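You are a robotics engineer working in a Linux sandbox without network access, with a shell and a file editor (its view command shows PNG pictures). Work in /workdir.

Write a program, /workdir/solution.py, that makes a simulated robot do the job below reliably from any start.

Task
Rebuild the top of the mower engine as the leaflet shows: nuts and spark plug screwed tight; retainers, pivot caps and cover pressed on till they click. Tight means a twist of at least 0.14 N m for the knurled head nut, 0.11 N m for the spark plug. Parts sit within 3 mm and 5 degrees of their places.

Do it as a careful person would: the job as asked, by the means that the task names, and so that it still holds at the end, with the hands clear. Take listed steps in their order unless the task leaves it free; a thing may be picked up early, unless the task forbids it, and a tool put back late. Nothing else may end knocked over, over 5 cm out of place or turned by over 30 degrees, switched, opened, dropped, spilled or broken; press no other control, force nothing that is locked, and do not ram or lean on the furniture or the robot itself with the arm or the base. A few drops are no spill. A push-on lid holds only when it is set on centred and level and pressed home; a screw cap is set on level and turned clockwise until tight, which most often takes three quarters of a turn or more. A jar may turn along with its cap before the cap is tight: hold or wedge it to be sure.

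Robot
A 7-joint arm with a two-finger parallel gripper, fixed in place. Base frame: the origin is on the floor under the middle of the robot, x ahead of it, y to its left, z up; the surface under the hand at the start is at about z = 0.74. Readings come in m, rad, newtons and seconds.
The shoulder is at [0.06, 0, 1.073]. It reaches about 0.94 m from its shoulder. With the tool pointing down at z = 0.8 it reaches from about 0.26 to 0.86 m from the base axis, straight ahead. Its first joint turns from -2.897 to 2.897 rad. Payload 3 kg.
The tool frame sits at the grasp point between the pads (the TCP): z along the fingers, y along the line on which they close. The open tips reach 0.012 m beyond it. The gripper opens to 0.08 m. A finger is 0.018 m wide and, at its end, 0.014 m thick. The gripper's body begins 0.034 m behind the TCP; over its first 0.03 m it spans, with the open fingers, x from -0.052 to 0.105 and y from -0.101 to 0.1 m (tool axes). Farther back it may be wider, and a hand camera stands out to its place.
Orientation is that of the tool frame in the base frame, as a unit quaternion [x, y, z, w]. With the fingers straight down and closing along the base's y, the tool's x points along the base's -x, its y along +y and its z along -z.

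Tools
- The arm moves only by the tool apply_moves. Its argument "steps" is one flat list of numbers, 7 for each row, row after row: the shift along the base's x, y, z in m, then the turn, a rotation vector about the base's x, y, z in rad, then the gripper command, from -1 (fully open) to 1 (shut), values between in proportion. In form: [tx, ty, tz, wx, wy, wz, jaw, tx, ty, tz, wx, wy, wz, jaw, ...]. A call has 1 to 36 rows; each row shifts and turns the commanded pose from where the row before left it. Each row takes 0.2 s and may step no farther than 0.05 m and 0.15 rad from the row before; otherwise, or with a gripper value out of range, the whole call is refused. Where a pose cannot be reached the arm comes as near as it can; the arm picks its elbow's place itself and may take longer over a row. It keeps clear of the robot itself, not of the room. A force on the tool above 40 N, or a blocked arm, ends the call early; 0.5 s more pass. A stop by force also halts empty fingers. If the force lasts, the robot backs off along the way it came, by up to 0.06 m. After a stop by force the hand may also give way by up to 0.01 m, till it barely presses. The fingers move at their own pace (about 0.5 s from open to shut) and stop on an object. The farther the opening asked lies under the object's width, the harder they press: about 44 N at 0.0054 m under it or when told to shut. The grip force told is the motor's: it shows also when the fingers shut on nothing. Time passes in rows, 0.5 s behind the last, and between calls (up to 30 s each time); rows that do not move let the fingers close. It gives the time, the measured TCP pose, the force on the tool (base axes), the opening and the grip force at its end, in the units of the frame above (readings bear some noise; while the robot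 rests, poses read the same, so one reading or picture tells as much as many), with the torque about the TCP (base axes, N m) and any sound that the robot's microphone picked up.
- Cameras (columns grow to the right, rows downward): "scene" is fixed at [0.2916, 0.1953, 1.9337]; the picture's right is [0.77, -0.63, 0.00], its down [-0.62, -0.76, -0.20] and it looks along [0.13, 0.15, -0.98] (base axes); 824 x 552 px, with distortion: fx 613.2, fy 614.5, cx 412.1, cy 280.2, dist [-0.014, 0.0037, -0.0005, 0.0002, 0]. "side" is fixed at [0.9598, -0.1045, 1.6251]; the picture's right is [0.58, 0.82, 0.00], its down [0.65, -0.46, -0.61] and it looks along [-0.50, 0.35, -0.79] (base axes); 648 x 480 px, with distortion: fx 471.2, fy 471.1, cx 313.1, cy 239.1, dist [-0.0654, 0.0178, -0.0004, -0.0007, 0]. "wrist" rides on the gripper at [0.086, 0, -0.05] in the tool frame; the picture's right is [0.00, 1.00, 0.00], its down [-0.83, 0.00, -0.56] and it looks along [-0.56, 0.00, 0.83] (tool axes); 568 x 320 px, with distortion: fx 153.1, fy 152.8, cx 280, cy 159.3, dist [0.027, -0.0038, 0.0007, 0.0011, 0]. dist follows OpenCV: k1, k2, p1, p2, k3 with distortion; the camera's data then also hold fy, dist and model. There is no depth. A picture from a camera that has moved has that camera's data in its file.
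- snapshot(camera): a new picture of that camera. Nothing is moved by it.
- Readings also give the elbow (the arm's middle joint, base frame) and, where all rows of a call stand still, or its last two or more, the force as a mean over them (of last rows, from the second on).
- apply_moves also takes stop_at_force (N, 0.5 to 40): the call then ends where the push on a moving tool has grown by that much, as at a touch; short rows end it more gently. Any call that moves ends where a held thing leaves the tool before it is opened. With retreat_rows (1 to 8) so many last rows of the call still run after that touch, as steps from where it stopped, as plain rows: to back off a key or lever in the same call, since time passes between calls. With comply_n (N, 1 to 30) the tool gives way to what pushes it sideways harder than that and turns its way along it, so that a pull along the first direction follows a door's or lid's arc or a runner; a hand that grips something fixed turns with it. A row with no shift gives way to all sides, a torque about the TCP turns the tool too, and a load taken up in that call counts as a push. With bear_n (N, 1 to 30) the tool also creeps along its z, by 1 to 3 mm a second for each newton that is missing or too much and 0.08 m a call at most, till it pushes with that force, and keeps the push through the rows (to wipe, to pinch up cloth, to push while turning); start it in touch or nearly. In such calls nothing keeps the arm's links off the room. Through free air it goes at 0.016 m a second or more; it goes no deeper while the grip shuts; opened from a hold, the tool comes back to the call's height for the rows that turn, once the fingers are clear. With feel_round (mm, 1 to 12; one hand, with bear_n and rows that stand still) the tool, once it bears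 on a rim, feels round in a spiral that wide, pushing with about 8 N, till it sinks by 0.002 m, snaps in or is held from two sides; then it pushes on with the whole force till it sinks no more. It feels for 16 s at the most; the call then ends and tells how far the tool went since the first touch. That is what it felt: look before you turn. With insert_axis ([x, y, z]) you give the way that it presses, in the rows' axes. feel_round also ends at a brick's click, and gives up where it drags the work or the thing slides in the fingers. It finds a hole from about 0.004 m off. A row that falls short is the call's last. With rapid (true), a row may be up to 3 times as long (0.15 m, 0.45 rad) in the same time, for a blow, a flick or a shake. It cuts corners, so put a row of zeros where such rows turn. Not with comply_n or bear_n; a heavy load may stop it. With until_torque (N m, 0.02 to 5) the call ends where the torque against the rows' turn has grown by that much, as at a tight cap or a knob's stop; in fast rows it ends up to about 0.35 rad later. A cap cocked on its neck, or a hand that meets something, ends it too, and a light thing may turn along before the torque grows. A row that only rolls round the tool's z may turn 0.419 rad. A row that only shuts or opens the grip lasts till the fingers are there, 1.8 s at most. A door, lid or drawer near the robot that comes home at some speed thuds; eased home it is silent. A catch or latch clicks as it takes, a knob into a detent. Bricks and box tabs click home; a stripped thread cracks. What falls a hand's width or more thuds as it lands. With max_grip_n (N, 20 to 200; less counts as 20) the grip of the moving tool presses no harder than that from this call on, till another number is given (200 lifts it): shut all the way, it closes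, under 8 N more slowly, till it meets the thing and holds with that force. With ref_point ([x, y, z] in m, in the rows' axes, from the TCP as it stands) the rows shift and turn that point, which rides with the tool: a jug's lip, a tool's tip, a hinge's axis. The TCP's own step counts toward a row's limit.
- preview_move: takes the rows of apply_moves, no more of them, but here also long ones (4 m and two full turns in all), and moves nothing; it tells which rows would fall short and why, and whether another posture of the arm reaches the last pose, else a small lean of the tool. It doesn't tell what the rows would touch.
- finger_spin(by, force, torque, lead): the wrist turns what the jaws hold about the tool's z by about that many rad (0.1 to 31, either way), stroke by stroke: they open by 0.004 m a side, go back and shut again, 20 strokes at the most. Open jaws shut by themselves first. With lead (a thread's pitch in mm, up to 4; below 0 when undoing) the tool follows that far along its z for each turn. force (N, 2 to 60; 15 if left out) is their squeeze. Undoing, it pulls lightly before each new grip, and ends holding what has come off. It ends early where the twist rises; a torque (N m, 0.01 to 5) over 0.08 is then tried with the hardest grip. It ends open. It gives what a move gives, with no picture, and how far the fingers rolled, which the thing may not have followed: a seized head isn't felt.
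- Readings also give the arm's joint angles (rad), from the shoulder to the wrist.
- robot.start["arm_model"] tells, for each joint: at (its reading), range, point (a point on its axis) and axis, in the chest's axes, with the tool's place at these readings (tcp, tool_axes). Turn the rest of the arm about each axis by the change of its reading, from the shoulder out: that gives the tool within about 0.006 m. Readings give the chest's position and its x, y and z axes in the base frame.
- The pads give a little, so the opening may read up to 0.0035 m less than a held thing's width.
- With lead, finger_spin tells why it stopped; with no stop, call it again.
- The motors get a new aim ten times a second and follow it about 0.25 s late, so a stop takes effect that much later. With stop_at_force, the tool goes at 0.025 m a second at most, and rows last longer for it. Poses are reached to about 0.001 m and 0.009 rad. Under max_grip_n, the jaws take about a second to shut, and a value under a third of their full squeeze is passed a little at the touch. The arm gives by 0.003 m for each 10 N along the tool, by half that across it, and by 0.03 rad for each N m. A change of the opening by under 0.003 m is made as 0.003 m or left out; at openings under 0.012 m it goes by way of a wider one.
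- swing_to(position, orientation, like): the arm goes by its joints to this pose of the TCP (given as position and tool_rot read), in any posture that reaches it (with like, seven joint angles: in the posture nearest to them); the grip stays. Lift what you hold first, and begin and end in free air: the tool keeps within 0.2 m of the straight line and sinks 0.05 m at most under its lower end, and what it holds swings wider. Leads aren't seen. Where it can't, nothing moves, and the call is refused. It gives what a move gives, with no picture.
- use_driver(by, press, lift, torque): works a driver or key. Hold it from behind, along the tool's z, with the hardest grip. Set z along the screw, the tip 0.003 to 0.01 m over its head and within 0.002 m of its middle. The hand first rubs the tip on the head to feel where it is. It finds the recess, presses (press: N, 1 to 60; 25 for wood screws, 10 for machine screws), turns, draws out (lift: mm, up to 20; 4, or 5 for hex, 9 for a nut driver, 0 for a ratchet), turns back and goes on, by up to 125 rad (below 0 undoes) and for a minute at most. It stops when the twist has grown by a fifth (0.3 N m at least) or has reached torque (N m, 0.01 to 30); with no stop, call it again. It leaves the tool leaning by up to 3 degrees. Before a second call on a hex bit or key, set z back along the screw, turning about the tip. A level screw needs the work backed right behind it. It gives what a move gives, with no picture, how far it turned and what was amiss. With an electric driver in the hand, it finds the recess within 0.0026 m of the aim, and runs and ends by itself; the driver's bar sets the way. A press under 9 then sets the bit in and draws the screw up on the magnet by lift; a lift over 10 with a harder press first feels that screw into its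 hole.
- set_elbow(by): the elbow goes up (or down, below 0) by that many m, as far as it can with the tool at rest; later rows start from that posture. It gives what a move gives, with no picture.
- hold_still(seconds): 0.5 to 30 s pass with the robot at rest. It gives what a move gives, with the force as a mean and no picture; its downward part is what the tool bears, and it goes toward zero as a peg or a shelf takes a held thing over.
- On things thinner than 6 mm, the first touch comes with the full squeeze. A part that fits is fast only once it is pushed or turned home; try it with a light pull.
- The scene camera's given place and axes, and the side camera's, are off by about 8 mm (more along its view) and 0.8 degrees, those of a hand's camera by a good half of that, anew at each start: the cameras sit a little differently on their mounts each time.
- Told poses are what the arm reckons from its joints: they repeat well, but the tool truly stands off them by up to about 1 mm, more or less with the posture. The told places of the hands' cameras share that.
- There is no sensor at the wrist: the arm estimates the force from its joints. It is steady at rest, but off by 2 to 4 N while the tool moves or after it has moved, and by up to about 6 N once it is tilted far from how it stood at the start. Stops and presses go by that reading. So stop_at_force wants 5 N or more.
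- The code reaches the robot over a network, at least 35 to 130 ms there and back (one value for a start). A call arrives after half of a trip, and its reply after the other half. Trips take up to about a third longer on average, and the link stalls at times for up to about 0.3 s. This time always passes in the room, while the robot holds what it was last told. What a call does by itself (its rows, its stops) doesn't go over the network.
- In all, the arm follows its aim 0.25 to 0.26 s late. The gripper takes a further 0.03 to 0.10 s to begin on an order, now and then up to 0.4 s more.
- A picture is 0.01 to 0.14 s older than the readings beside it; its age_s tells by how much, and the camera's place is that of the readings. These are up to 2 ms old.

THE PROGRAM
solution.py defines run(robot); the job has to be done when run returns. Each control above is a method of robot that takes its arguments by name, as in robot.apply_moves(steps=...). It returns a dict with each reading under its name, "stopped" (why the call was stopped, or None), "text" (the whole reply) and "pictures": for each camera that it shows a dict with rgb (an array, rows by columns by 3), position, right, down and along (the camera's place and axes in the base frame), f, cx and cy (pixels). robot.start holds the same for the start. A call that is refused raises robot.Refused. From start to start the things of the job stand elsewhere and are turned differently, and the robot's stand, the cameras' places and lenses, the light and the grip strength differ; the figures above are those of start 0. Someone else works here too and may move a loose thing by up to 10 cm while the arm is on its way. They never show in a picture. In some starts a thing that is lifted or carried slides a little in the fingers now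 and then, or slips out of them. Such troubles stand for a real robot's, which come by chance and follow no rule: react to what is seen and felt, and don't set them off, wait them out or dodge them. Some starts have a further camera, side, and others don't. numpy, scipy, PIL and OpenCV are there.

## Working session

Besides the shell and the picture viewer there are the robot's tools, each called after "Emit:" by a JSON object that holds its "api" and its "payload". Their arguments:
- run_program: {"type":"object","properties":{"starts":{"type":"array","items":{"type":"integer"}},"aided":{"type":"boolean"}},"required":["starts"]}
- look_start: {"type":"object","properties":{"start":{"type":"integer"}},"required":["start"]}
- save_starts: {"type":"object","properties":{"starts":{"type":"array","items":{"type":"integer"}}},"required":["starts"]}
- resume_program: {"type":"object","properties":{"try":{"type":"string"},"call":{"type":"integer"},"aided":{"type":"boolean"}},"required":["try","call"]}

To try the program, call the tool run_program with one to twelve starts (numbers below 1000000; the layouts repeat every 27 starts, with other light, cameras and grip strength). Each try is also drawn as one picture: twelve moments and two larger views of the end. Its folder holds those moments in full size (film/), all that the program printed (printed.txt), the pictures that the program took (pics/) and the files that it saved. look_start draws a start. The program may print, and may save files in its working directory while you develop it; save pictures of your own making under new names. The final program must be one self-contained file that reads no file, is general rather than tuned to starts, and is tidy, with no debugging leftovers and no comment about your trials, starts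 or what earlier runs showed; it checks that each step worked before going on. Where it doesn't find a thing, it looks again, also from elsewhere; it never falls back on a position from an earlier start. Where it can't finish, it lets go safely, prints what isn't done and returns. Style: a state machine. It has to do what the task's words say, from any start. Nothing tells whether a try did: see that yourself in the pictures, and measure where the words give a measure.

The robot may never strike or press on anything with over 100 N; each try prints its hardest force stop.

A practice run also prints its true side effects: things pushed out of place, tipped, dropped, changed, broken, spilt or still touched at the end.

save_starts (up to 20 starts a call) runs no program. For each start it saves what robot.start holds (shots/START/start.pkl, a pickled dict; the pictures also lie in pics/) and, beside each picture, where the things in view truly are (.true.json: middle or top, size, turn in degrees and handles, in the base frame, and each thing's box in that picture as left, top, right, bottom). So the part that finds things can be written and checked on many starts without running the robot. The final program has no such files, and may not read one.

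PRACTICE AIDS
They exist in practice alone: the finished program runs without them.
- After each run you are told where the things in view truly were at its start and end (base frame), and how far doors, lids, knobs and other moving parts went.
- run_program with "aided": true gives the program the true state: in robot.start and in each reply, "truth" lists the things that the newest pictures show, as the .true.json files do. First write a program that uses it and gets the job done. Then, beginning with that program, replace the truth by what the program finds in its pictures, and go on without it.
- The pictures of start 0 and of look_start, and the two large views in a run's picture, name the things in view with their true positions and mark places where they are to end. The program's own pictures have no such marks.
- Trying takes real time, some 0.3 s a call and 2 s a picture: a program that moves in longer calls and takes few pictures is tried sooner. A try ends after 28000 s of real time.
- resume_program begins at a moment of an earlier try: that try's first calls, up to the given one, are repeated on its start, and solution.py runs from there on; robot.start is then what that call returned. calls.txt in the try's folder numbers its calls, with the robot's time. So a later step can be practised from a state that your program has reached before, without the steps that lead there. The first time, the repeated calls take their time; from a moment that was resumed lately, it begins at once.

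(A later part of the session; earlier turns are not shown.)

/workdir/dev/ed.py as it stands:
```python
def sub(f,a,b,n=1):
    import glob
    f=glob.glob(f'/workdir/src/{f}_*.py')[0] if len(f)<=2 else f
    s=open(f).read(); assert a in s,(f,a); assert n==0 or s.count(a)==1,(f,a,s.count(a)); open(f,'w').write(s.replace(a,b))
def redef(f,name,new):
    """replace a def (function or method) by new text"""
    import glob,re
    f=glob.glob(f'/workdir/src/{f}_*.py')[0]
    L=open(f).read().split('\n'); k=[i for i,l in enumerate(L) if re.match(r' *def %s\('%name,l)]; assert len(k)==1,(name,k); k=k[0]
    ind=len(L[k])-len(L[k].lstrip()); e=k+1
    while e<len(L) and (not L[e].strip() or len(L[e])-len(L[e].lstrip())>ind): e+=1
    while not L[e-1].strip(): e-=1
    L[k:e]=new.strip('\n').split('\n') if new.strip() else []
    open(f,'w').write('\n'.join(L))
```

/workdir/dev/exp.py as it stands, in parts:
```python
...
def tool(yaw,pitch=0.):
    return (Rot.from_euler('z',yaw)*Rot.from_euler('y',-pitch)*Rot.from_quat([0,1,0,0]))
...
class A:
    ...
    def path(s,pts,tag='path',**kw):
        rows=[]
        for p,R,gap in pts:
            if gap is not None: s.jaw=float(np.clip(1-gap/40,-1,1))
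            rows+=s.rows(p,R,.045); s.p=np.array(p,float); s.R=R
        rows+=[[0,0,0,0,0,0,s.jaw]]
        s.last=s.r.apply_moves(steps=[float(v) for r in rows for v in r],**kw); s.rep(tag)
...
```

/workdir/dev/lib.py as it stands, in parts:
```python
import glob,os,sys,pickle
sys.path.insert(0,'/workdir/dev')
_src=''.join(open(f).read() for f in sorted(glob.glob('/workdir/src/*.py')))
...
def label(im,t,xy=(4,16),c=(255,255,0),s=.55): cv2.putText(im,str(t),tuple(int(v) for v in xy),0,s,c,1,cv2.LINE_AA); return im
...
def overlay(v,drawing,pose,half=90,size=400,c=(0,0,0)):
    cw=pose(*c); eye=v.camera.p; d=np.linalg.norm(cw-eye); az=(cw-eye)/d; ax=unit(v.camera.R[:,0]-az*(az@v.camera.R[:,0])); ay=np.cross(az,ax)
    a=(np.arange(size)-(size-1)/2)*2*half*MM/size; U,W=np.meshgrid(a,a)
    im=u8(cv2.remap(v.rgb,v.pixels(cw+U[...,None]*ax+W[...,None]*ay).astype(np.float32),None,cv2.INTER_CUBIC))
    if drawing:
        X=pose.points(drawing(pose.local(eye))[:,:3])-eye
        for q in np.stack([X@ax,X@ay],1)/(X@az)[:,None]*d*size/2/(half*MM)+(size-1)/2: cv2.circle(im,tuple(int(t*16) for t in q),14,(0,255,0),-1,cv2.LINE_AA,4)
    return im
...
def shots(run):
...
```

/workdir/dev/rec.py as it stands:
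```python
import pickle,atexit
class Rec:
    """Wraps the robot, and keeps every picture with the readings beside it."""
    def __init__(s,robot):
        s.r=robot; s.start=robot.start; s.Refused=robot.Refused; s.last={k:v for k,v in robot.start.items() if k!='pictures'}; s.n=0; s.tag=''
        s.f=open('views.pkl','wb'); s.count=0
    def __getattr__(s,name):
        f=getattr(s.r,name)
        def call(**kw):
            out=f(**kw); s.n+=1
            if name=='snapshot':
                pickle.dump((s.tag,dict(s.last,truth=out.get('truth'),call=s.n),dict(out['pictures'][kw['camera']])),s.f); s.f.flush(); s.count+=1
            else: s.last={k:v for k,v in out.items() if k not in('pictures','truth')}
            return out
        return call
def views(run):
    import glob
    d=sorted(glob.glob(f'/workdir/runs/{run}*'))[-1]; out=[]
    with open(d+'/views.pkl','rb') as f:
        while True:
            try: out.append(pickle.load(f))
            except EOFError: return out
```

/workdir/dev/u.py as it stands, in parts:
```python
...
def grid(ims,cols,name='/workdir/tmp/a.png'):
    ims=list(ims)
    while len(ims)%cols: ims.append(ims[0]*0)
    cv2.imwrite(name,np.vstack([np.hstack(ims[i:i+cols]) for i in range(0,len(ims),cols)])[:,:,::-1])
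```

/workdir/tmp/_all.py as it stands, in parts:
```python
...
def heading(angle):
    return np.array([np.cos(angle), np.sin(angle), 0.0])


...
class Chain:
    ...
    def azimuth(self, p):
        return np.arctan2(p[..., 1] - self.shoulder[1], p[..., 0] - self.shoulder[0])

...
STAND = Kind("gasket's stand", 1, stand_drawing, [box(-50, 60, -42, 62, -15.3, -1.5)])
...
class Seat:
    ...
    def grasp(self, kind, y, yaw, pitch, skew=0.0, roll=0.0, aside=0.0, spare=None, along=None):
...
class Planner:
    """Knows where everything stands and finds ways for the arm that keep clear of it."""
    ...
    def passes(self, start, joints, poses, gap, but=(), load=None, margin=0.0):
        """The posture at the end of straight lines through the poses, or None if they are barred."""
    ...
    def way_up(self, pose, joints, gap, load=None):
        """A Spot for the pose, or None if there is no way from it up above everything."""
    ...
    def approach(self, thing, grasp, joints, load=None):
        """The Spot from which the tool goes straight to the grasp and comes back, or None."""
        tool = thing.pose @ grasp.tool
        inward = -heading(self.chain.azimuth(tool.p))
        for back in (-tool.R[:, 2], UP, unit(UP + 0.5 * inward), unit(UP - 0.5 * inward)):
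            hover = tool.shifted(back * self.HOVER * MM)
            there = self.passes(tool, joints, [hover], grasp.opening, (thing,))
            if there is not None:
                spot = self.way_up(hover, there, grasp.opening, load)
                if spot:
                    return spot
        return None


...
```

Emit:
{"api": "run_program", "payload": {"starts": [0,1,3,9,10,13,14,19], "aided": true}}

```text
start 0: the program ran to its end; ended at 375 s after 169 calls; force stops 0; side effects: none; picture: runs/062_start0/film.png
truly, at the start (base frame, m): copper head gasket middle [0.352, 0.639, 0.755], turned -45.0 degrees; cylinder head middle [0.282, 0.479, 0.78], turned 61.0 degrees; push rod middle [0.792, 0.309, 0.808], turned -55.0 degrees; valve spring middle [0.792, 0.112, 0.75], turned -63.0 degrees; rocker arm middle [0.493, 0.662, 0.745], turned -95.0 degrees; push rod middle [0.821, 0.265, 0.808], turned -55.0 degrees; valve spring middle [0.622, 0.263, 0.75], turned -72.0 degrees; rocker arm middle [0.112, 0.561, 0.745], turned -97.0 degrees; knurled head nut middle [0.645, 0.06, 0.749], turned 83.0 degrees; knurled head nut middle [0.571, 0.204, 0.749], turned 74.0 degrees; knurled head nut middle [0.703, 0.12, 0.749], turned -41.0 degrees; knurled head nut middle [0.389, 0.279, 0.749], turned 146.0 degrees; spark plug middle [0.472, 0.281, 0.75], turned -160.0 degrees; spring retainer middle [0.594, 0.497, 0.744], turned -80.0 degrees; spring retainer middle [0.773, 0.195, 0.744], turned 91.0 degrees; red pivot cap middle [0.69, 0.368, 0.748], turned 101.0 degrees
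truly, at the end (base frame, m): copper head gasket middle [0.291, 0.692, 0.749], turned -40.0 degrees; cylinder head middle [0.282, 0.479, 0.78], turned 61.0 degrees; push rod middle [0.792, 0.309, 0.808], turned -55.0 degrees; valve spring middle [0.792, 0.112, 0.75], turned -63.0 degrees; rocker arm middle [0.493, 0.662, 0.745], turned -95.0 degrees; push rod middle [0.821, 0.265, 0.808], turned -55.0 degrees; valve spring middle [0.622, 0.263, 0.75], turned -72.0 degrees; rocker arm middle [0.112, 0.561, 0.745], turned -97.0 degrees; knurled head nut middle [0.645, 0.06, 0.749], turned 83.0 degrees; knurled head nut middle [0.571, 0.204, 0.749], turned 74.0 degrees; knurled head nut middle [0.703, 0.12, 0.749], turned -41.0 degrees; knurled head nut middle [0.389, 0.279, 0.749], turned 146.0 degrees; spark plug middle [0.472, 0.281, 0.75], turned -160.0 degrees; spring retainer middle [0.594, 0.497, 0.744], turned -80.0 degrees; spring retainer middle [0.773, 0.195, 0.744], turned 91.0 degrees; red pivot cap middle [0.69, 0.368, 0.748], turned 101.0 degrees

start 1: the program ran to its end; ended at 365 s after 202 calls; force stops 0; side effects: eng cover on the floor; picture: runs/062_start1/film.png
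truly, at the start (base frame, m): copper head gasket middle [0.602, 0.422, 0.755], turned -98.0 degrees; cylinder head middle [0.445, 0.407, 0.78], turned -93.0 degrees; push rod middle [0.645, -0.057, 0.808], turned -82.0 degrees; valve spring middle [0.63, -0.195, 0.75], turned 171.0 degrees; rocker arm middle [0.379, 0.65, 0.745], turned -133.0 degrees; push rod middle [0.651, -0.109, 0.808], turned -82.0 degrees; valve spring middle [0.474, -0.031, 0.75], turned -6.0 degrees; rocker arm middle [0.42, 0.261, 0.745], turned 174.0 degrees; knurled head nut middle [0.56, 0.028, 0.749], turned 115.0 degrees; knurled head nut middle [0.552, -0.074, 0.749], turned -113.0 degrees; knurled head nut middle [0.475, -0.227, 0.749], turned -165.0 degrees; knurled head nut middle [0.349, 0.083, 0.749], turned 63.0 degrees; spark plug middle [0.697, 0.106, 0.75], turned 115.0 degrees; spring retainer middle [0.364, 0.142, 0.744], turned 81.0 degrees; spring retainer middle [0.409, 0.097, 0.744], turned 92.0 degrees; red pivot cap middle [0.557, -0.209, 0.748], turned 95.0 degrees
truly, at the end (base frame, m): copper head gasket middle [0.531, 0.476, 0.75], turned -103.0 degrees; cylinder head middle [0.618, -0.32, 0.78], turned -120.0 degrees; push rod middle [0.645, -0.057, 0.808], turned -82.0 degrees; valve spring middle [0.63, -0.195, 0.75], turned 171.0 degrees; rocker arm middle [0.379, 0.65, 0.745], turned -133.0 degrees; push rod middle [0.651, -0.109, 0.808], turned -82.0 degrees; valve spring middle [0.474, -0.031, 0.75], turned -6.0 degrees; rocker arm middle [0.42, 0.261, 0.745], turned 174.0 degrees; knurled head nut middle [0.56, 0.028, 0.749], turned 115.0 degrees; knurled head nut middle [0.552, -0.074, 0.749], turned -113.0 degrees; knurled head nut middle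 [0.475, -0.227, 0.749], turned -165.0 degrees; knurled head nut middle [0.349, 0.083, 0.749], turned 63.0 degrees; spark plug middle [0.697, 0.106, 0.75], turned 115.0 degrees; spring retainer middle [0.364, 0.142, 0.744], turned 81.0 degrees; spring retainer middle [0.409, 0.097, 0.744], turned 92.0 degrees; red pivot cap middle [0.557, -0.209, 0.748], turned 95.0 degrees

start 3: the program ran to its end; ended at 350 s after 155 calls; force stops 0; side effects: none; picture: runs/062_start3/film.png
truly, at the start (base frame, m): copper head gasket middle [0.325, 0.631, 0.755], turned -38.0 degrees; cylinder head middle [0.169, 0.53, 0.78], turned 110.0 degrees; push rod middle [0.677, 0.316, 0.808], turned -46.0 degrees; valve spring middle [0.6, 0.103, 0.75], turned 57.0 degrees; rocker arm middle [0.244, 0.834, 0.745], turned 172.0 degrees; push rod middle [0.712, 0.277, 0.808], turned -46.0 degrees; valve spring middle [0.673, 0.481, 0.75], turned -108.0 degrees; rocker arm middle [0.407, 0.706, 0.745], turned 1.0 degrees; knurled head nut middle [0.539, 0.266, 0.749], turned -26.0 degrees; knurled head nut middle [0.514, 0.223, 0.749], turned 132.0 degrees; knurled head nut middle [0.703, -0.018, 0.749], turned 86.0 degrees; knurled head nut middle [0.553, 0.21, 0.749], turned 41.0 degrees; spark plug middle [0.45, 0.205, 0.75], turned -124.0 degrees; spring retainer middle [0.557, 0.576, 0.744], turned 118.0 degrees; spring retainer middle [0.755, 0.442, 0.744], turned 97.0 degrees; red pivot cap middle [0.589, 0.148, 0.748], turned 51.0 degrees
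truly, at the end (base frame, m): copper head gasket middle [0.282, 0.664, 0.751], turned -38.0 degrees; cylinder head middle [0.17, 0.529, 0.78], turned 111.0 degrees; push rod middle [0.677, 0.316, 0.808], turned -46.0 degrees; valve spring middle [0.6, 0.103, 0.75], turned 57.0 degrees; rocker arm middle [0.244, 0.834, 0.745], turned 172.0 degrees; push rod middle [0.712, 0.277, 0.808], turned -46.0 degrees; valve spring middle [0.673, 0.481, 0.75], turned -108.0 degrees; rocker arm middle [0.407, 0.706, 0.745], turned 1.0 degrees; knurled head nut middle [0.539, 0.266, 0.749], turned -26.0 degrees; knurled head nut middle [0.514, 0.223, 0.749], turned 132.0 degrees; knurled head nut middle [0.703, -0.018, 0.749], turned 86.0 degrees; knurled head nut middle [0.553, 0.21, 0.749], turned 41.0 degrees; spark plug middle [0.45, 0.205, 0.75], turned -124.0 degrees; spring retainer middle [0.557, 0.576, 0.744], turned 118.0 degrees; spring retainer middle [0.755, 0.442, 0.744], turned 97.0 degrees; red pivot cap middle [0.589, 0.148, 0.748], turned 51.0 degrees

start 9: the program ran to its end; ended at 326 s after 153 calls; force stops 0; side effects: none; picture: runs/062_start9/film.png
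truly, at the start (base frame, m): copper head gasket middle [0.533, 0.176, 0.755], turned -79.0 degrees; cylinder head middle [0.364, 0.159, 0.78], turned -87.0 degrees; push rod middle [0.546, -0.356, 0.808], turned -89.0 degrees; valve spring middle [0.485, -0.241, 0.75], turned -3.0 degrees; rocker arm middle [0.649, 0.096, 0.745], turned -96.0 degrees; push rod middle [0.546, -0.409, 0.808], turned -89.0 degrees; valve spring middle [0.389, -0.338, 0.75], turned 164.0 degrees; rocker arm middle [0.583, 0.465, 0.745], turned 134.0 degrees; knurled head nut middle [0.339, -0.302, 0.749], turned -1.0 degrees; knurled head nut middle [0.36, -0.153, 0.749], turned -87.0 degrees; knurled head nut middle [0.4, -0.421, 0.749], turned 173.0 degrees; knurled head nut middle [0.361, -0.473, 0.749], turned -94.0 degrees; spark plug middle [0.426, -0.294, 0.75], turned 140.0 degrees; spring retainer middle [0.645, -0.373, 0.744], turned 100.0 degrees; spring retainer middle [0.463, -0.428, 0.744], turned -1.0 degrees; red pivot cap middle [0.343, -0.072, 0.748], turned -42.0 degrees
truly, at the end (base frame, m): copper head gasket middle [0.545, 0.251, 0.749], turned -74.0 degrees; cylinder head middle [0.364, 0.159, 0.78], turned -87.0 degrees; push rod middle [0.546, -0.356, 0.808], turned -89.0 degrees; valve spring middle [0.485, -0.241, 0.75], turned -3.0 degrees; rocker arm middle [0.649, 0.096, 0.745], turned -96.0 degrees; push rod middle [0.546, -0.409, 0.808], turned -89.0 degrees; valve spring middle [0.389, -0.338, 0.75], turned 164.0 degrees; rocker arm middle [0.583, 0.465, 0.745], turned 134.0 degrees; knurled head nut middle [0.339, -0.302, 0.749], turned -1.0 degrees; knurled head nut middle [0.36, -0.153, 0.749], turned -87.0 degrees; knurled head nut middle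 [0.4, -0.421, 0.749], turned 173.0 degrees; knurled head nut middle [0.361, -0.473, 0.749], turned -94.0 degrees; spark plug middle [0.426, -0.294, 0.75], turned 140.0 degrees; spring retainer middle [0.645, -0.373, 0.744], turned 100.0 degrees; spring retainer middle [0.463, -0.428, 0.744], turned -1.0 degrees; red pivot cap middle [0.343, -0.072, 0.748], turned -42.0 degrees

start 10: the program ran to its end; ended at 304 s after 142 calls; force stops 0; side effects: none; picture: runs/062_start10/film.png
truly, at the start (base frame, m): copper head gasket middle [0.556, -0.05, 0.755], turned -103.0 degrees; cylinder head middle [0.307, -0.076, 0.78], turned 99.0 degrees; push rod middle [0.5, -0.568, 0.808], turned -87.0 degrees; valve spring middle [0.314, -0.55, 0.75], turned 172.0 degrees; rocker arm middle [0.512, 0.128, 0.745], turned -49.0 degrees; push rod middle [0.502, -0.62, 0.808], turned -87.0 degrees; valve spring middle [0.436, -0.504, 0.75], turned 170.0 degrees; rocker arm middle [0.286, 0.123, 0.745], turned 109.0 degrees; knurled head nut middle [0.29, -0.431, 0.749], turned -64.0 degrees; knurled head nut middle [0.339, -0.607, 0.749], turned -117.0 degrees; knurled head nut middle [0.598, -0.304, 0.749], turned -92.0 degrees; knurled head nut middle [0.428, -0.649, 0.749], turned 131.0 degrees; spark plug middle [0.585, -0.248, 0.75], turned -81.0 degrees; spring retainer middle [0.337, -0.708, 0.744], turned 5.0 degrees; spring retainer middle [0.265, -0.639, 0.744], turned 127.0 degrees; red pivot cap middle [0.264, -0.278, 0.748], turned -62.0 degrees
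truly, at the end (base frame, m): copper head gasket middle [0.561, -0.021, 0.755], turned -103.0 degrees; cylinder head middle [0.307, -0.076, 0.78], turned 99.0 degrees; push rod middle [0.5, -0.568, 0.808], turned -87.0 degrees; valve spring middle [0.314, -0.55, 0.75], turned 172.0 degrees; rocker arm middle [0.514, 0.131, 0.745], turned -49.0 degrees; push rod middle [0.502, -0.62, 0.808], turned -87.0 degrees; valve spring middle [0.436, -0.504, 0.75], turned 170.0 degrees; rocker arm middle [0.286, 0.123, 0.745], turned 109.0 degrees; knurled head nut middle [0.29, -0.431, 0.749], turned -64.0 degrees; knurled head nut middle [0.339, -0.607, 0.749], turned -117.0 degrees; knurled head nut middle [0.598, -0.304, 0.749], turned -92.0 degrees; knurled head nut middle [0.428, -0.649, 0.749], turned 131.0 degrees; spark plug middle [0.585, -0.248, 0.75], turned -81.0 degrees; spring retainer middle [0.337, -0.708, 0.744], turned 5.0 degrees; spring retainer middle [0.265, -0.639, 0.744], turned 127.0 degrees; red pivot cap middle [0.264, -0.278, 0.748], turned -62.0 degrees

start 13: the program ran to its end; ended at 473 s after 236 calls; force stops 0; side effects: none; picture: runs/062_start13/film.png
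truly, at the start (base frame, m): copper head gasket middle [0.263, 0.72, 0.755], turned -49.0 degrees; cylinder head middle [0.153, 0.607, 0.78], turned -26.0 degrees; push rod middle [0.636, 0.371, 0.808], turned -47.0 degrees; valve spring middle [0.47, 0.314, 0.75], turned -127.0 degrees; rocker arm middle [0.076, 0.741, 0.745], turned -16.0 degrees; push rod middle [0.67, 0.332, 0.808], turned -47.0 degrees; valve spring middle [0.821, 0.383, 0.75], turned 122.0 degrees; rocker arm middle [0.174, 0.816, 0.745], turned -79.0 degrees; knurled head nut middle [0.53, 0.282, 0.749], turned 120.0 degrees; knurled head nut middle [0.689, 0.49, 0.749], turned 116.0 degrees; knurled head nut middle [0.563, 0.197, 0.749], turned 101.0 degrees; knurled head nut middle [0.605, 0.217, 0.749], turned 160.0 degrees; spark plug middle [0.485, 0.203, 0.75], turned -35.0 degrees; spring retainer middle [0.672, 0.11, 0.744], turned 113.0 degrees; spring retainer middle [0.608, 0.567, 0.744], turned -69.0 degrees; red pivot cap middle [0.355, 0.317, 0.748], turned 80.0 degrees
truly, at the end (base frame, m): copper head gasket middle [0.149, 0.671, 0.753], turned -29.0 degrees; cylinder head middle [0.761, 0.201, 0.78], turned -74.0 degrees; push rod middle [0.636, 0.371, 0.808], turned -47.0 degrees; valve spring middle [0.47, 0.314, 0.75], turned -127.0 degrees; rocker arm middle [0.6, 0.12, 0.745], turned -78.0 degrees; push rod middle [0.67, 0.332, 0.808], turned -47.0 degrees; valve spring middle [0.821, 0.383, 0.75], turned 122.0 degrees; rocker arm middle [0.183, 0.807, 0.745], turned -68.0 degrees; knurled head nut middle [0.53, 0.282, 0.749], turned 120.0 degrees; knurled head nut middle [0.689, 0.49, 0.749], turned 116.0 degrees; knurled head nut middle [0.563, 0.197, 0.749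], turned 101.0 degrees; knurled head nut middle [0.605, 0.217, 0.749], turned 160.0 degrees; spark plug middle [0.485, 0.203, 0.75], turned -35.0 degrees; spring retainer middle [0.672, 0.11, 0.744], turned 113.0 degrees; spring retainer middle [0.608, 0.567, 0.744], turned -69.0 degrees; red pivot cap middle [0.355, 0.317, 0.748], turned 80.0 degrees

start 14: the program ran to its end; ended at 298 s after 164 calls; force stops 0; side effects: eng cover on the floor; picture: runs/062_start14/film.png
truly, at the start (base frame, m): copper head gasket middle [0.362, 0.642, 0.755], turned -51.0 degrees; cylinder head middle [0.196, 0.55, 0.78], turned -101.0 degrees; push rod middle [0.698, 0.239, 0.808], turned -52.0 degrees; valve spring middle [0.582, 0.303, 0.75], turned 174.0 degrees; rocker arm middle [0.147, 0.755, 0.745], turned -154.0 degrees; push rod middle [0.729, 0.197, 0.808], turned -52.0 degrees; valve spring middle [0.829, 0.155, 0.75], turned -177.0 degrees; rocker arm middle [0.237, 0.753, 0.745], turned -96.0 degrees; knurled head nut middle [0.547, 0.199, 0.749], turned 156.0 degrees; knurled head nut middle [0.586, 0.093, 0.749], turned 91.0 degrees; knurled head nut middle [0.577, 0.154, 0.749], turned -144.0 degrees; knurled head nut middle [0.591, 0.232, 0.749], turned -25.0 degrees; spark plug middle [0.511, 0.127, 0.75], turned -65.0 degrees; spring retainer middle [0.838, 0.257, 0.744], turned 70.0 degrees; spring retainer middle [0.829, 0.343, 0.744], turned 171.0 degrees; red pivot cap middle [0.361, 0.365, 0.748], turned -65.0 degrees
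truly, at the end (base frame, m): copper head gasket middle [0.283, 0.597, 0.755], turned -52.0 degrees; cylinder head middle [0.732, 0.031, 0.78], turned -87.0 degrees; push rod middle [0.698, 0.239, 0.808], turned -52.0 degrees; valve spring middle [0.582, 0.303, 0.75], turned 174.0 degrees; rocker arm middle [0.147, 0.755, 0.745], turned -154.0 degrees; push rod middle [0.729, 0.197, 0.808], turned -52.0 degrees; valve spring middle [0.829, 0.155, 0.75], turned -177.0 degrees; rocker arm middle [0.237, 0.753, 0.745], turned -96.0 degrees; knurled head nut middle [0.547, 0.199, 0.749], turned 156.0 degrees; knurled head nut middle [0.586, 0.093, 0.749], turned 91.0 degrees; knurled head nut middle [0.577, 0.154, 0.749], turned -144.0 degrees; knurled head nut middle [0.591, 0.232, 0.749], turned -25.0 degrees; spark plug middle [0.511, 0.127, 0.75], turned -65.0 degrees; spring retainer middle [0.838, 0.257, 0.744], turned 70.0 degrees; spring retainer middle [0.829, 0.343, 0.744], turned 171.0 degrees; red pivot cap middle [0.361, 0.365, 0.748], turned -65.0 degrees

start 19: the program ran to its end; ended at 258 s after 144 calls; force stops 0; side effects: eng cover on the floor; picture: runs/062_start19/film.png
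truly, at the start (base frame, m): copper head gasket middle [0.595, -0.213, 0.755], turned -147.0 degrees; cylinder head middle [0.474, -0.12, 0.78], turned -131.0 degrees; push rod middle [0.309, -0.704, 0.808], turned -136.0 degrees; valve spring middle [0.191, -0.418, 0.75], turned 165.0 degrees; rocker arm middle [0.537, -0.296, 0.745], turned -126.0 degrees; push rod middle [0.27, -0.74, 0.808], turned -136.0 degrees; valve spring middle [0.195, -0.344, 0.75], turned -168.0 degrees; rocker arm middle [0.492, -0.56, 0.745], turned -178.0 degrees; knurled head nut middle [0.276, -0.24, 0.749], turned -124.0 degrees; knurled head nut middle [0.524, -0.472, 0.749], turned -41.0 degrees; knurled head nut middle [0.119, -0.564, 0.749], turned 39.0 degrees; knurled head nut middle [0.137, -0.431, 0.749], turned 41.0 degrees; spark plug middle [0.1, -0.408, 0.75], turned 135.0 degrees; spring retainer middle [0.059, -0.481, 0.744], turned 36.0 degrees; spring retainer middle [0.031, -0.529, 0.744], turned -33.0 degrees; red pivot cap middle [0.156, -0.575, 0.748], turned 135.0 degrees
truly, at the end (base frame, m): copper head gasket middle [0.618, -0.183, 0.754], turned -168.0 degrees; cylinder head middle [0.474, -0.12, 0.78], turned -131.0 degrees; push rod middle [0.309, -0.704, 0.808], turned -136.0 degrees; valve spring middle [0.191, -0.418, 0.75], turned 165.0 degrees; rocker arm middle [0.537, -0.296, 0.745], turned -126.0 degrees; push rod middle [0.27, -0.74, 0.808], turned -136.0 degrees; valve spring middle [0.195, -0.344, 0.75], turned -168.0 degrees; rocker arm middle [0.492, -0.56, 0.745], turned -178.0 degrees; knurled head nut middle [0.276, -0.24, 0.749], turned -124.0 degrees; knurled head nut middle [0.524, -0.472, 0.749], turned -41.0 degrees; knurled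 head nut middle [0.119, -0.564, 0.749], turned 39.0 degrees; knurled head nut middle [0.137, -0.431, 0.749], turned 41.0 degrees; spark plug middle [0.1, -0.408, 0.75], turned 135.0 degrees; spring retainer middle [0.059, -0.481, 0.744], turned 36.0 degrees; spring retainer middle [0.031, -0.529, 0.744], turned -33.0 degrees; red pivot cap middle [0.156, -0.575, 0.748], turned 135.0 degrees
```

```bash
cd /workdir && for s in 0 1 3 9 10 13 14 19; do echo == $s; sed -n '/DROP AT/,$p' runs/062_start$s/notes.txt | grep -v "form\|drift\|TRUTH" | cut -c1-150 | sed 's/seen=1.00 //' | head -32; done
```

```text
== 0
[111 v22 t200] DROP AT 100
[114 v22 t206] STAND [-256.62718539   52.42578276 -144.7       ] -0.400932198303535
[126 v25 t234] == LOCATE gasket cpu=18.7 wall=176.6
[130 v26 t242] sight cover match=0.98 share=0.85 moved=1.31
[136 v26 t250] grip cover gap=66.7 force=44.2 miss=(-0.24,-0.00,-0.10) cost=0.00
[140 v26 t259] !! {'heard': 'thud'}
[142 v26 t264] == LOCATE gasket cpu=19.0 wall=197.0
[146 v27 t274] search cover moved=150.1 at=(-350.3,-31.5,-160.0) tilt=0.00
[154 v29 t291] FOUND 151.7 (44.4, 42)
[154 v29 t291] == LOCATE gasket cpu=22.0 wall=215.4
[154 v29 t291] TIPUP False [np.float64(151.7)]
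[154 v29 t291] relocate cover at=(-363.9,-42.8,-96.6)
[154 v29 t291] slow cpu=23.3 effort=2258
[158 v30 t322] search cover moved=5.7 at=(-360.0,-38.7,-160.0) tilt=0.00
[166 v32 t340] bred cover spare=32.3 q4=1.85 swivel=-0.80 n=320
[166 v32 t340] bred cover spare=40.0 q4=1.85 swivel=-0.80 n=320
[166 v32 t340] bred cover spare=35.8 q4=1.85 swivel=-0.80 n=320
[166 v32 t340] TROUBLE no way for the arm was found
[166 v32 t340] slow cpu=58.6 effort=5000
[167 v32 t373] == LOCATE gasket cpu=101.9 wall=393.7
== 1
[163 v27 t293] DROP AT 100
[166 v27 t299] STAND [-216.81133644  -43.55622183 -144.7       ] -7.365922318642529
[178 v30 t320] == LOCATE gasket cpu=19.8 wall=226.4
[182 v31 t329] sight cover match=0.84 share=0.78 moved=0.83
[188 v31 t338] grip cover gap=66.9 force=34.8 miss=(-0.28,0.00,0.00) cost=0.00
[194 v31 t349] !! {'heard': 'thud'}
[195 v31 t352] !! {'heard': 'thud'}
[196 v31 t355] == LOCATE gasket cpu=20.2 wall=243.9
[198 v32 t357] TROUBLE the cover is not where it was
[199 v32 t360] TROUBLE not enough values to unpack (expected 1, got 0)
[200 v32 t363] == LOCATE gasket cpu=20.5 wall=247.8
== 3
[96 v21 t173] DROP AT 60
[99 v21 t180] STAND [-215.13437151   29.17267785 -144.7       ] 6.64044604740907
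[111 v24 t208] == LOCATE gasket cpu=16.4 wall=152.5
[115 v25 t217] sight cover match=1.00 share=0.85 moved=1.60
[121 v25 t226] grip cover gap=66.8 force=43.3 miss=(-0.00,-0.00,-0.30) cost=0.00
[125 v25 t233] !! {'heard': 'thud'}
[127 v25 t238] !! {'out of reach, approached as far as the arm can': 'row 5 (row 5: the arm is stretched; short by 0.004 m and 0.0 rad)'}
[127 v25 t238] == LOCATE gasket cpu=16.8 wall=172.7
[132 v26 t249] search cover moved=115.1 at=(-328.1,-44.0,-160.0) tilt=0.00
[140 v28 t267] FOUND 159.50000000000003 (33.2, 50)
[140 v28 t267] == LOCATE gasket cpu=19.9 wall=192.2
[140 v28 t267] TIPUP False [np.float64(159.50000000000003)]
[140 v28 t267] relocate cover at=(-338.1,-42.8,-93.4)
[140 v28 t267] slow cpu=22.3 effort=1978
[144 v29 t297] search cover moved=4.1 at=(-335.7,-46.2,-160.0) tilt=0.00
[152 v31 t314] bred cover spare=40.0 q4=1.63 swivel=-0.45 n=320
[152 v31 t314] bred cover spare=40.0 q4=1.63 swivel=-0.45 n=320
[152 v31 t314] bred cover spare=40.0 q4=1.63 swivel=-0.45 n=320
[152 v31 t314] TROUBLE no way for the arm was found
[152 v31 t314] slow cpu=63.4 effort=5000
[153 v31 t348] == LOCATE gasket cpu=103.7 wall=374.4
== 9
[99 v21 t181] DROP AT 60
[102 v21 t188] STAND [-227.16728894   36.36107361 -144.7       ] 11.383157730759963
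[112 v24 t205] == LOCATE gasket cpu=17.7 wall=180.6
[116 v25 t215] sight cover match=0.95 share=0.87 moved=1.43
[122 v25 t224] grip cover gap=66.9 force=44.2 miss=(0.31,0.00,-0.30) cost=0.00
[130 v25 t244] == LOCATE gasket cpu=18.1 wall=211.6
[132 v26 t246] search cover moved=205.2 at=(-571.7,-116.9,-160.0) tilt=0.00
[138 v28 t256] FOUND 89.99999999999999 (33.2, 28)
[138 v28 t256] == LOCATE gasket cpu=21.0 wall=221.2
[138 v28 t256] TIPUP False [np.float64(89.99999999999999)]
[138 v28 t256] relocate cover at=(-597.9,-122.3,-115.6)
[138 v28 t256] slow cpu=11.8 effort=1530
[142 v29 t276] search cover moved=28.1 at=(-570.5,-128.4,-160.0) tilt=0.00
[150 v31 t291] bred cover spare=40.0 q4=2.0 swivel=-0.45 n=320
[150 v31 t291] bred cover spare=40.0 q4=2.0 swivel=-0.45 n=320
[150 v31 t291] bred cover spare=40.0 q4=2.0 swivel=-0.45 n=320
[150 v31 t291] TROUBLE no way for the arm was found
[150 v31 t291] slow cpu=35.9 effort=5000
[151 v31 t324] == LOCATE gasket cpu=66.7 wall=314.1
== 10
[90 v21 t156] DROP AT 30
[93 v21 t163] STAND [-252.32728145  109.42563944 -144.7       ] -13.167710377289252
[103 v24 t180] == LOCATE gasket cpu=16.3 wall=149.8
[107 v25 t189] sight cover match=0.96 seen=0.89 share=0.84 moved=2.5
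[111 v25 t196] grip cover gap=66.9 force=43.6 miss=(0.15,0.00,0.03) cost=5.0
[115 v25 t204] !! {'heard': 'thud'}
[117 v25 t209] == LOCATE gasket cpu=16.7 wall=171.2
[119 v26 t212] search cover moved=135.4 at=(-383.6,19.7,-160.0) tilt=0.00
[127 v28 t226] FOUND 151.7 (44.4, 42)
[127 v28 t226] == LOCATE gasket cpu=19.6 wall=182.8
[127 v28 t226] TIPUP False [np.float64(151.7)]
[127 v28 t226] relocate cover at=(-386.5,9.6,-96.6)
[127 v28 t226] slow cpu=20.8 effort=1770
[131 v29 t254] search cover moved=17.8 at=(-386.4,27.4,-160.0) tilt=0.00
[139 v31 t269] bred cover spare=40.0 q4=2.6 swivel=0.45 n=320
[139 v31 t269] bred cover spare=40.0 q4=2.6 swivel=0.45 n=320
[139 v31 t269] bred cover spare=40.0 q4=2.6 swivel=0.45 n=320
[139 v31 t269] bred cover spare=40.0 q4=2.6 swivel=0.45 n=320
[139 v31 t269] TROUBLE no way for the arm was found
[139 v31 t269] slow cpu=63.0 effort=5000
[140 v31 t302] == LOCATE gasket cpu=101.5 wall=359.9
== 13
[174 v26 t310] DROP AT 30
[177 v26 t317] STAND [-230.66088651  -48.31207224 -144.7       ] 15.889022580462175
[189 v29 t345] == LOCATE gasket cpu=19.9 wall=273.7
[193 v30 t353] sight cover match=0.89 share=0.84 moved=1.69
[195 v31 t354] sight cover match=0.90 share=0.84 moved=0.32
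[200 v31 t362] grip cover gap=66.9 force=35.8 miss=(-0.36,-0.00,-0.20) cost=0.00
[206 v31 t377] !! {'heard': 'thud'}
[208 v31 t383] == LOCATE gasket cpu=20.9 wall=296.3
[212 v32 t390] search cover moved=182.4 at=(-380.9,112.5,-160.0) tilt=0.00
[220 v34 t407] FOUND 159.50000000000003 (33.2, 50)
[220 v34 t407] == LOCATE gasket cpu=23.7 wall=309.2
[220 v34 t407] TIPUP False [np.float64(159.50000000000003)]
[220 v34 t407] relocate cover at=(-376.1,107.4,-93.4)
[224 v35 t417] search cover moved=2.2 at=(-377.6,105.8,-160.0) tilt=0.00
[232 v37 t434] bred cover spare=39.8 q4=0.80 swivel=0.00 n=320
[232 v37 t434] bred cover spare=40.0 q4=0.80 swivel=0.00 n=320
[232 v37 t434] bred cover spare=39.8 q4=0.80 swivel=0.00 n=320
[232 v37 t434] bred cover spare=40.0 q4=0.80 swivel=0.00 n=320
[232 v37 t434] TROUBLE no way for the arm was found
[232 v37 t434] slow cpu=64.0 effort=5000
[233 v37 t468] == LOCATE gasket cpu=88.4 wall=445.9
== 14
[130 v24 t236] DROP AT 15
[133 v24 t242] STAND [-208.04260895  -27.08519518 -144.7       ] -6.391058480537254
[143 v27 t259] == LOCATE gasket cpu=18.3 wall=226.0
[147 v28 t268] sight cover match=0.94 seen=0.84 share=0.87 moved=0.30
[151 v28 t274] grip cover gap=66.9 force=35.0 miss=(0.18,0.00,-0.30) cost=0.00
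[155 v28 t282] !! {'heard': 'thud'}
[156 v28 t285] !! {'heard': 'thud, thud'}
[157 v28 t288] == LOCATE gasket cpu=18.7 wall=243.7
[159 v29 t290] TROUBLE the cover is not where it was
[160 v29 t292] !! {'out of reach, approached as far as the arm can': 'row 8 (row 8: the arm is stretched; short by 0.003 m and 0.0 rad)'}
[160 v29 t292] TROUBLE not enough values to unpack (expected 1, got 0)
[161 v29 t293] !! {'out of reach, approached as far as the arm can': 'row 1 (row 1: the arm is stretched; short by 0.004 m and 0.0 rad)'}
[161 v29 t293] == LOCATE gasket cpu=18.9 wall=247.4
== 19
[96 v21 t171] DROP AT 40
[99 v21 t177] STAND [-273.81814972   23.31225861 -144.7       ] -12.880465622329103
[107 v24 t190] == LOCATE gasket cpu=17.4 wall=170.9
[111 v25 t197] sight cover match=0.23 share=0.01 moved=12.4
[115 v26 t204] search cover moved=89.6 at=(-475.5,-44.2,-160.0) tilt=0.00
[123 v29 t218] sight cover match=0.98 share=0.84 moved=0.70
[129 v29 t227] grip cover gap=67.0 force=32.9 miss=(0.02,-0.00,0.30) cost=0.00
[135 v29 t240] !! {'heard': 'thud'}
[136 v29 t242] !! {'heard': 'thud, thud, thud'}
[137 v29 t245] == LOCATE gasket cpu=21.0 wall=215.4
[139 v30 t248] TROUBLE the cover is not where it was
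[140 v30 t251] TROUBLE not enough values to unpack (expected 1, got 0)
[141 v30 t252] !! {'out of reach, approached as far as the arm can': 'row 1 (row 1: the arm is stretched; short by 0.003 m and 0.0 rad)'}
[141 v30 t252] == LOCATE gasket cpu=21.2 wall=220.3
```

```bash
cd /workdir && python - <<'E'
import sys; sys.path.insert(0,'/workdir/dev')
from ed import *
sub('h','''        inward = -heading(self.chain.azimuth(tool.p))
        for back in''','''        inward = -heading(self.chain.azimuth(tool.p))
        emptied = Planner(self.chain, self.table, [other for other in self.things if other is not thing], self.care)
        for back in''')
sub('h','''                spot = self.way_up(hover, there, grasp.opening, load)
                if spot:
                    return spot''','''                spot = emptied.way_up(hover, there, grasp.opening, load)
                if spot and self.passes(hover, there, spot.way, grasp.opening) is not None:
                    return spot''')
E
cat > tmp/g1.py <<'E'
import sys,time; sys.path.insert(0,'/workdir/dev')
from lib import *
ims=[]
for s,i in ((0,23),(1,28),(3,22),(9,22),(10,22),(13,27),(14,25),(19,22)):
    V=shots(f'062_start{s}/'[:-1]) if s not in (1,) else None
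    if V is None: 
        import lib; V=shots('062_start1/../062_start1')
    for k in (0,1):
        v=V[i+k]; st=[t for t in v.things if t.kind is STAND][0]
        ims.append(label(overlay(v,stand_drawing,st.pose,150,370,(-30,10,0)),f'{s} v{i+k}'))
grid(ims,4)
E
grep -n "def views" -A8 dev/rec.py; python tmp/g1.py; sed -n '/grip\|pinch/,$p' runs/055_start21/notes.txt | cut -c1-170 | head -40
```

```text
16:def views(run):
17-    import glob
18-    d=sorted(glob.glob(f'/workdir/runs/{run}*'))[-1]; out=[]
19-    with open(d+'/views.pkl','rb') as f:
20-        while True:
21-            try: out.append(pickle.load(f))
22-            except EOFError: return out
[58 v15 t112] grip rocker gap=15.1 force=39.7 miss=(-0.11,0.00,-0.40) cost=0.00
[60 v15 t117] !! {'stopped': 'stopped in row 11: the held thing left the tool; the commanded pose is now the measured one', 'heard': 'thud', 'stopped in row 11': 'the hel
[60 v15 t117] TROUBLE the arm was stopped on its way 
[60 v15 t117] == RECOVER gasket cpu=16.8 wall=116.6
[66 v16 t130] search rocker moved=2.9
[72 v18 t144] form rocker tilt=0.00 match=0.86 seen=1.00
[72 v18 t144] form rocker tilt=90.0 match=0.55 seen=1.00
[72 v18 t144] form rocker tilt=180.0 match=0.52 seen=1.00
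[72 v18 t144] == PREPARE gasket cpu=20.2 wall=128.4
[72 v18 t144] relocate rocker at=(-345.2,89.6,-160.0)
[76 v19 t155] sight rocker match=0.78 seen=1.00 share=0.71 moved=0.39
[80 v19 t161] grip rocker gap=15.1 force=40.2 miss=(-0.19,0.00,0.20) cost=0.00
[91 v19 t180] == FETCH gasket cpu=20.9 wall=141.0
[96 v21 t188] sight gasket match=0.86 seen=1.00 share=0.73 moved=0.53
[96 v21 t188] offset left=(-34.5,0.00,0.00) yaw=0.00
[100 v21 t195] gasket touch above=0.10
[104 v22 t202] measure gasket match=0.81 seen=1.00 at=(0.62,1.04,0.85) turn=(-0.38,0.21,1.06)
[104 v22 t202] measure gasket's stand match=0.71 seen=0.21 at=(-5.5,-0.57,0.00) turn=(0.00,0.00,1.00)
[104 v22 t202] offset left=(-11.7,-2.0,0.00) yaw=0.06
[107 v22 t207] gasket touch above=0.10
[111 v23 t212] measure gasket match=0.85 seen=1.00 at=(2.9,1.26,-0.56) turn=(0.37,-0.54,0.23)
[111 v23 t212] measure gasket's stand match=0.69 seen=0.49 at=(0.12,-1.17,0.00) turn=(0.00,0.00,-1.39)
[111 v23 t212] offset left=(-4.6,-2.0,0.00) yaw=1.68
[114 v23 t217] gasket touch above=0.10
[118 v24 t222] measure gasket match=0.86 seen=1.00 at=(-0.82,-0.19,0.61) turn=(-0.48,0.59,0.06)
[118 v24 t222] measure gasket's stand match=0.67 seen=0.59 at=(0.03,-0.35,0.00) turn=(0.00,0.00,0.77)
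[118 v24 t222] offset left=(0.10,-0.93,0.00) yaw=0.97
[125 v25 t240] leaning slant=0.00 match=0.70 seen=0.97 edge=(-0.05,38.4,6.9) turn=(-0.05,48.3,0.13) foot=(42.1,10.2,-9.2)
[127 v25 t244] pinch gap=1.10
[127 v25 t244] held tcp=(-59.0,10.0,-0.75)
[128 v25 t245] !! {'stopped': 'stopped in row 7: the held thing left the tool; the commanded pose is now the measured one', 'stopped in row 7': 'the held thing left the t
[128 v25 t245] TROUBLE the arm was stopped on its way 
[128 v25 t245] == RECOVER gasket cpu=23.1 wall=170.7
[134 v26 t260] search gasket moved=59.1
[134 v26 t260] == PREPARE gasket cpu=23.5 wall=174.6
[134 v26 t260] == FETCH gasket cpu=23.7 wall=174.8
[138 v27 t271] measure gasket match=0.82 seen=1.00 at=(-1.19,0.17,0.88) turn=(-0.80,-5.6,-0.96)
[138 v27 t271] measure gasket's stand match=0.75 seen=0.54 at=(14.5,0.47,0.00) turn=(0.00,0.00,0.51)
[138 v27 t271] offset left=(-68.2,-0.53,0.00) yaw=0.63
[142 v27 t278] gasket touch above=0.00
```

View /workdir/tmp/a.png

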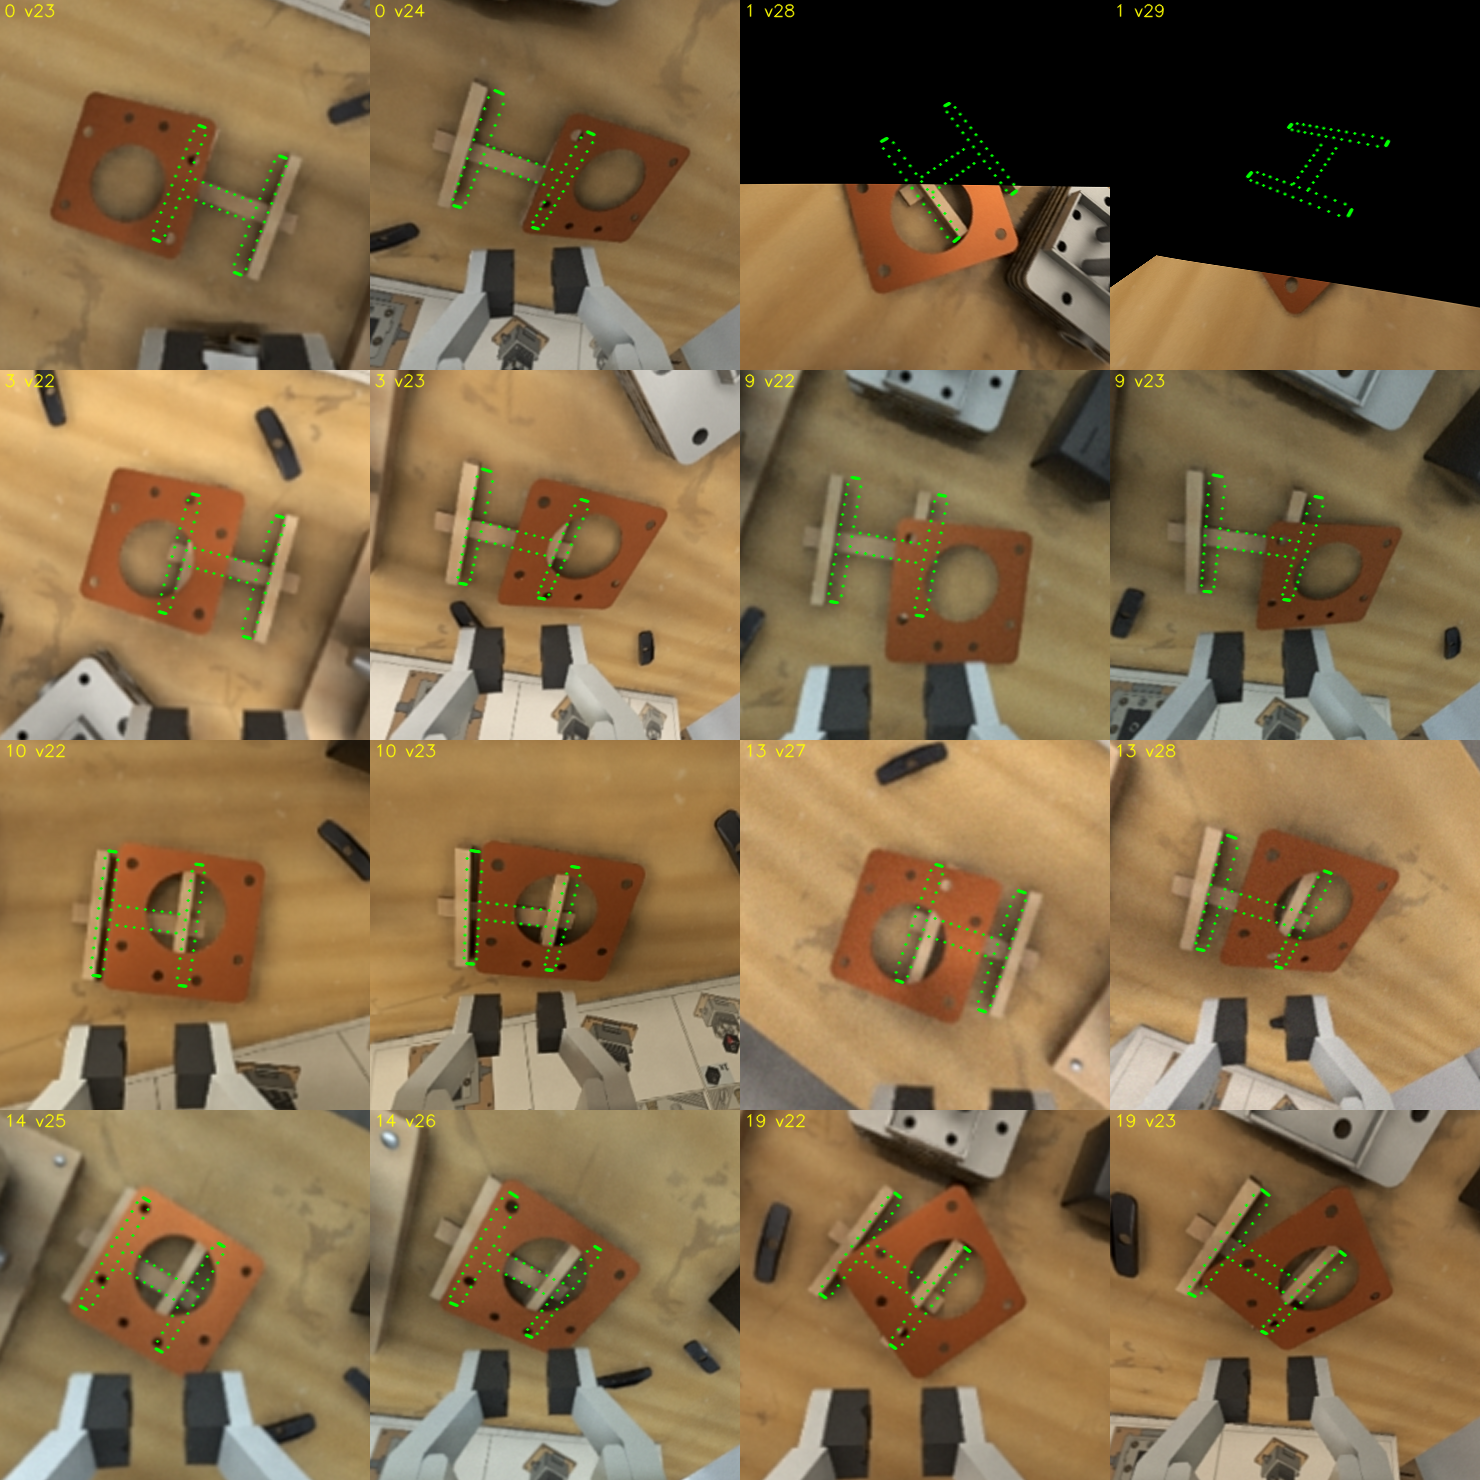

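```bash
cd /workdir && sed -n '/^\[138 v27/,$p' runs/055_start21/notes.txt | cut -c1-150 | head -24
```

```text
[138 v27 t271] measure gasket match=0.82 seen=1.00 at=(-1.19,0.17,0.88) turn=(-0.80,-5.6,-0.96)
[138 v27 t271] measure gasket's stand match=0.75 seen=0.54 at=(14.5,0.47,0.00) turn=(0.00,0.00,0.51)
[138 v27 t271] offset left=(-68.2,-0.53,0.00) yaw=0.63
[142 v27 t278] gasket touch above=0.00
[146 v28 t287] measure gasket match=0.82 seen=1.00 at=(-11.5,-0.51,0.85) turn=(-0.07,-2.7,-3.6)
[146 v28 t287] measure gasket's stand match=0.46 seen=0.21 at=(11.3,-1.40,0.00) turn=(0.00,0.00,-1.94)
[146 v28 t287] offset left=(-21.4,0.37,0.00) yaw=-3.0
[149 v28 t292] gasket touch above=0.20
[153 v29 t298] measure gasket match=0.83 seen=1.00 at=(-4.8,0.03,0.59) turn=(0.24,7.9,-0.80)
[153 v29 t298] measure gasket's stand match=0.45 seen=0.63 at=(4.2,-3.3,0.00) turn=(0.00,0.00,-4.9)
[153 v29 t298] offset left=(1.42,-0.23,0.00) yaw=-3.8
[160 v30 t313] leaning slant=0.00 match=0.41 seen=0.97 edge=(5.6,35.5,2.6) turn=(1.63,48.5,4.2) foot=(41.9,13.8,-5.2)
[161 v30 t319] TROUBLE the gasket did not tip up 
[161 v30 t319] == RECOVER gasket cpu=25.5 wall=194.6
[162 v30 t322] == SURVEY gasket cpu=25.5 wall=195.6
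[188 v37 t366] == PREPARE gasket cpu=37.3 wall=221.2
[188 v37 t366] == FETCH gasket cpu=37.4 wall=221.4
[188 v37 t366] slow cpu=11.4 effort=24
[192 v38 t387] measure gasket match=0.87 seen=1.00 at=(-0.98,-0.17,0.23) turn=(-0.24,-1.37,-0.15)
[192 v38 t387] measure gasket's stand match=0.36 seen=0.62 at=(8.0,7.0,0.00) turn=(0.00,0.00,0.92)
[192 v38 t387] offset left=(-2.1,-7.1,0.00) yaw=1.97
[196 v38 t393] gasket touch above=0.10
[200 v39 t398] measure gasket match=0.86 seen=1.00 at=(-0.35,-0.33,0.20) turn=(0.18,0.85,-0.58)
[200 v39 t398] measure gasket's stand match=0.37 seen=0.61 at=(5.5,5.8,0.00) turn=(0.00,0.00,2.5)
```

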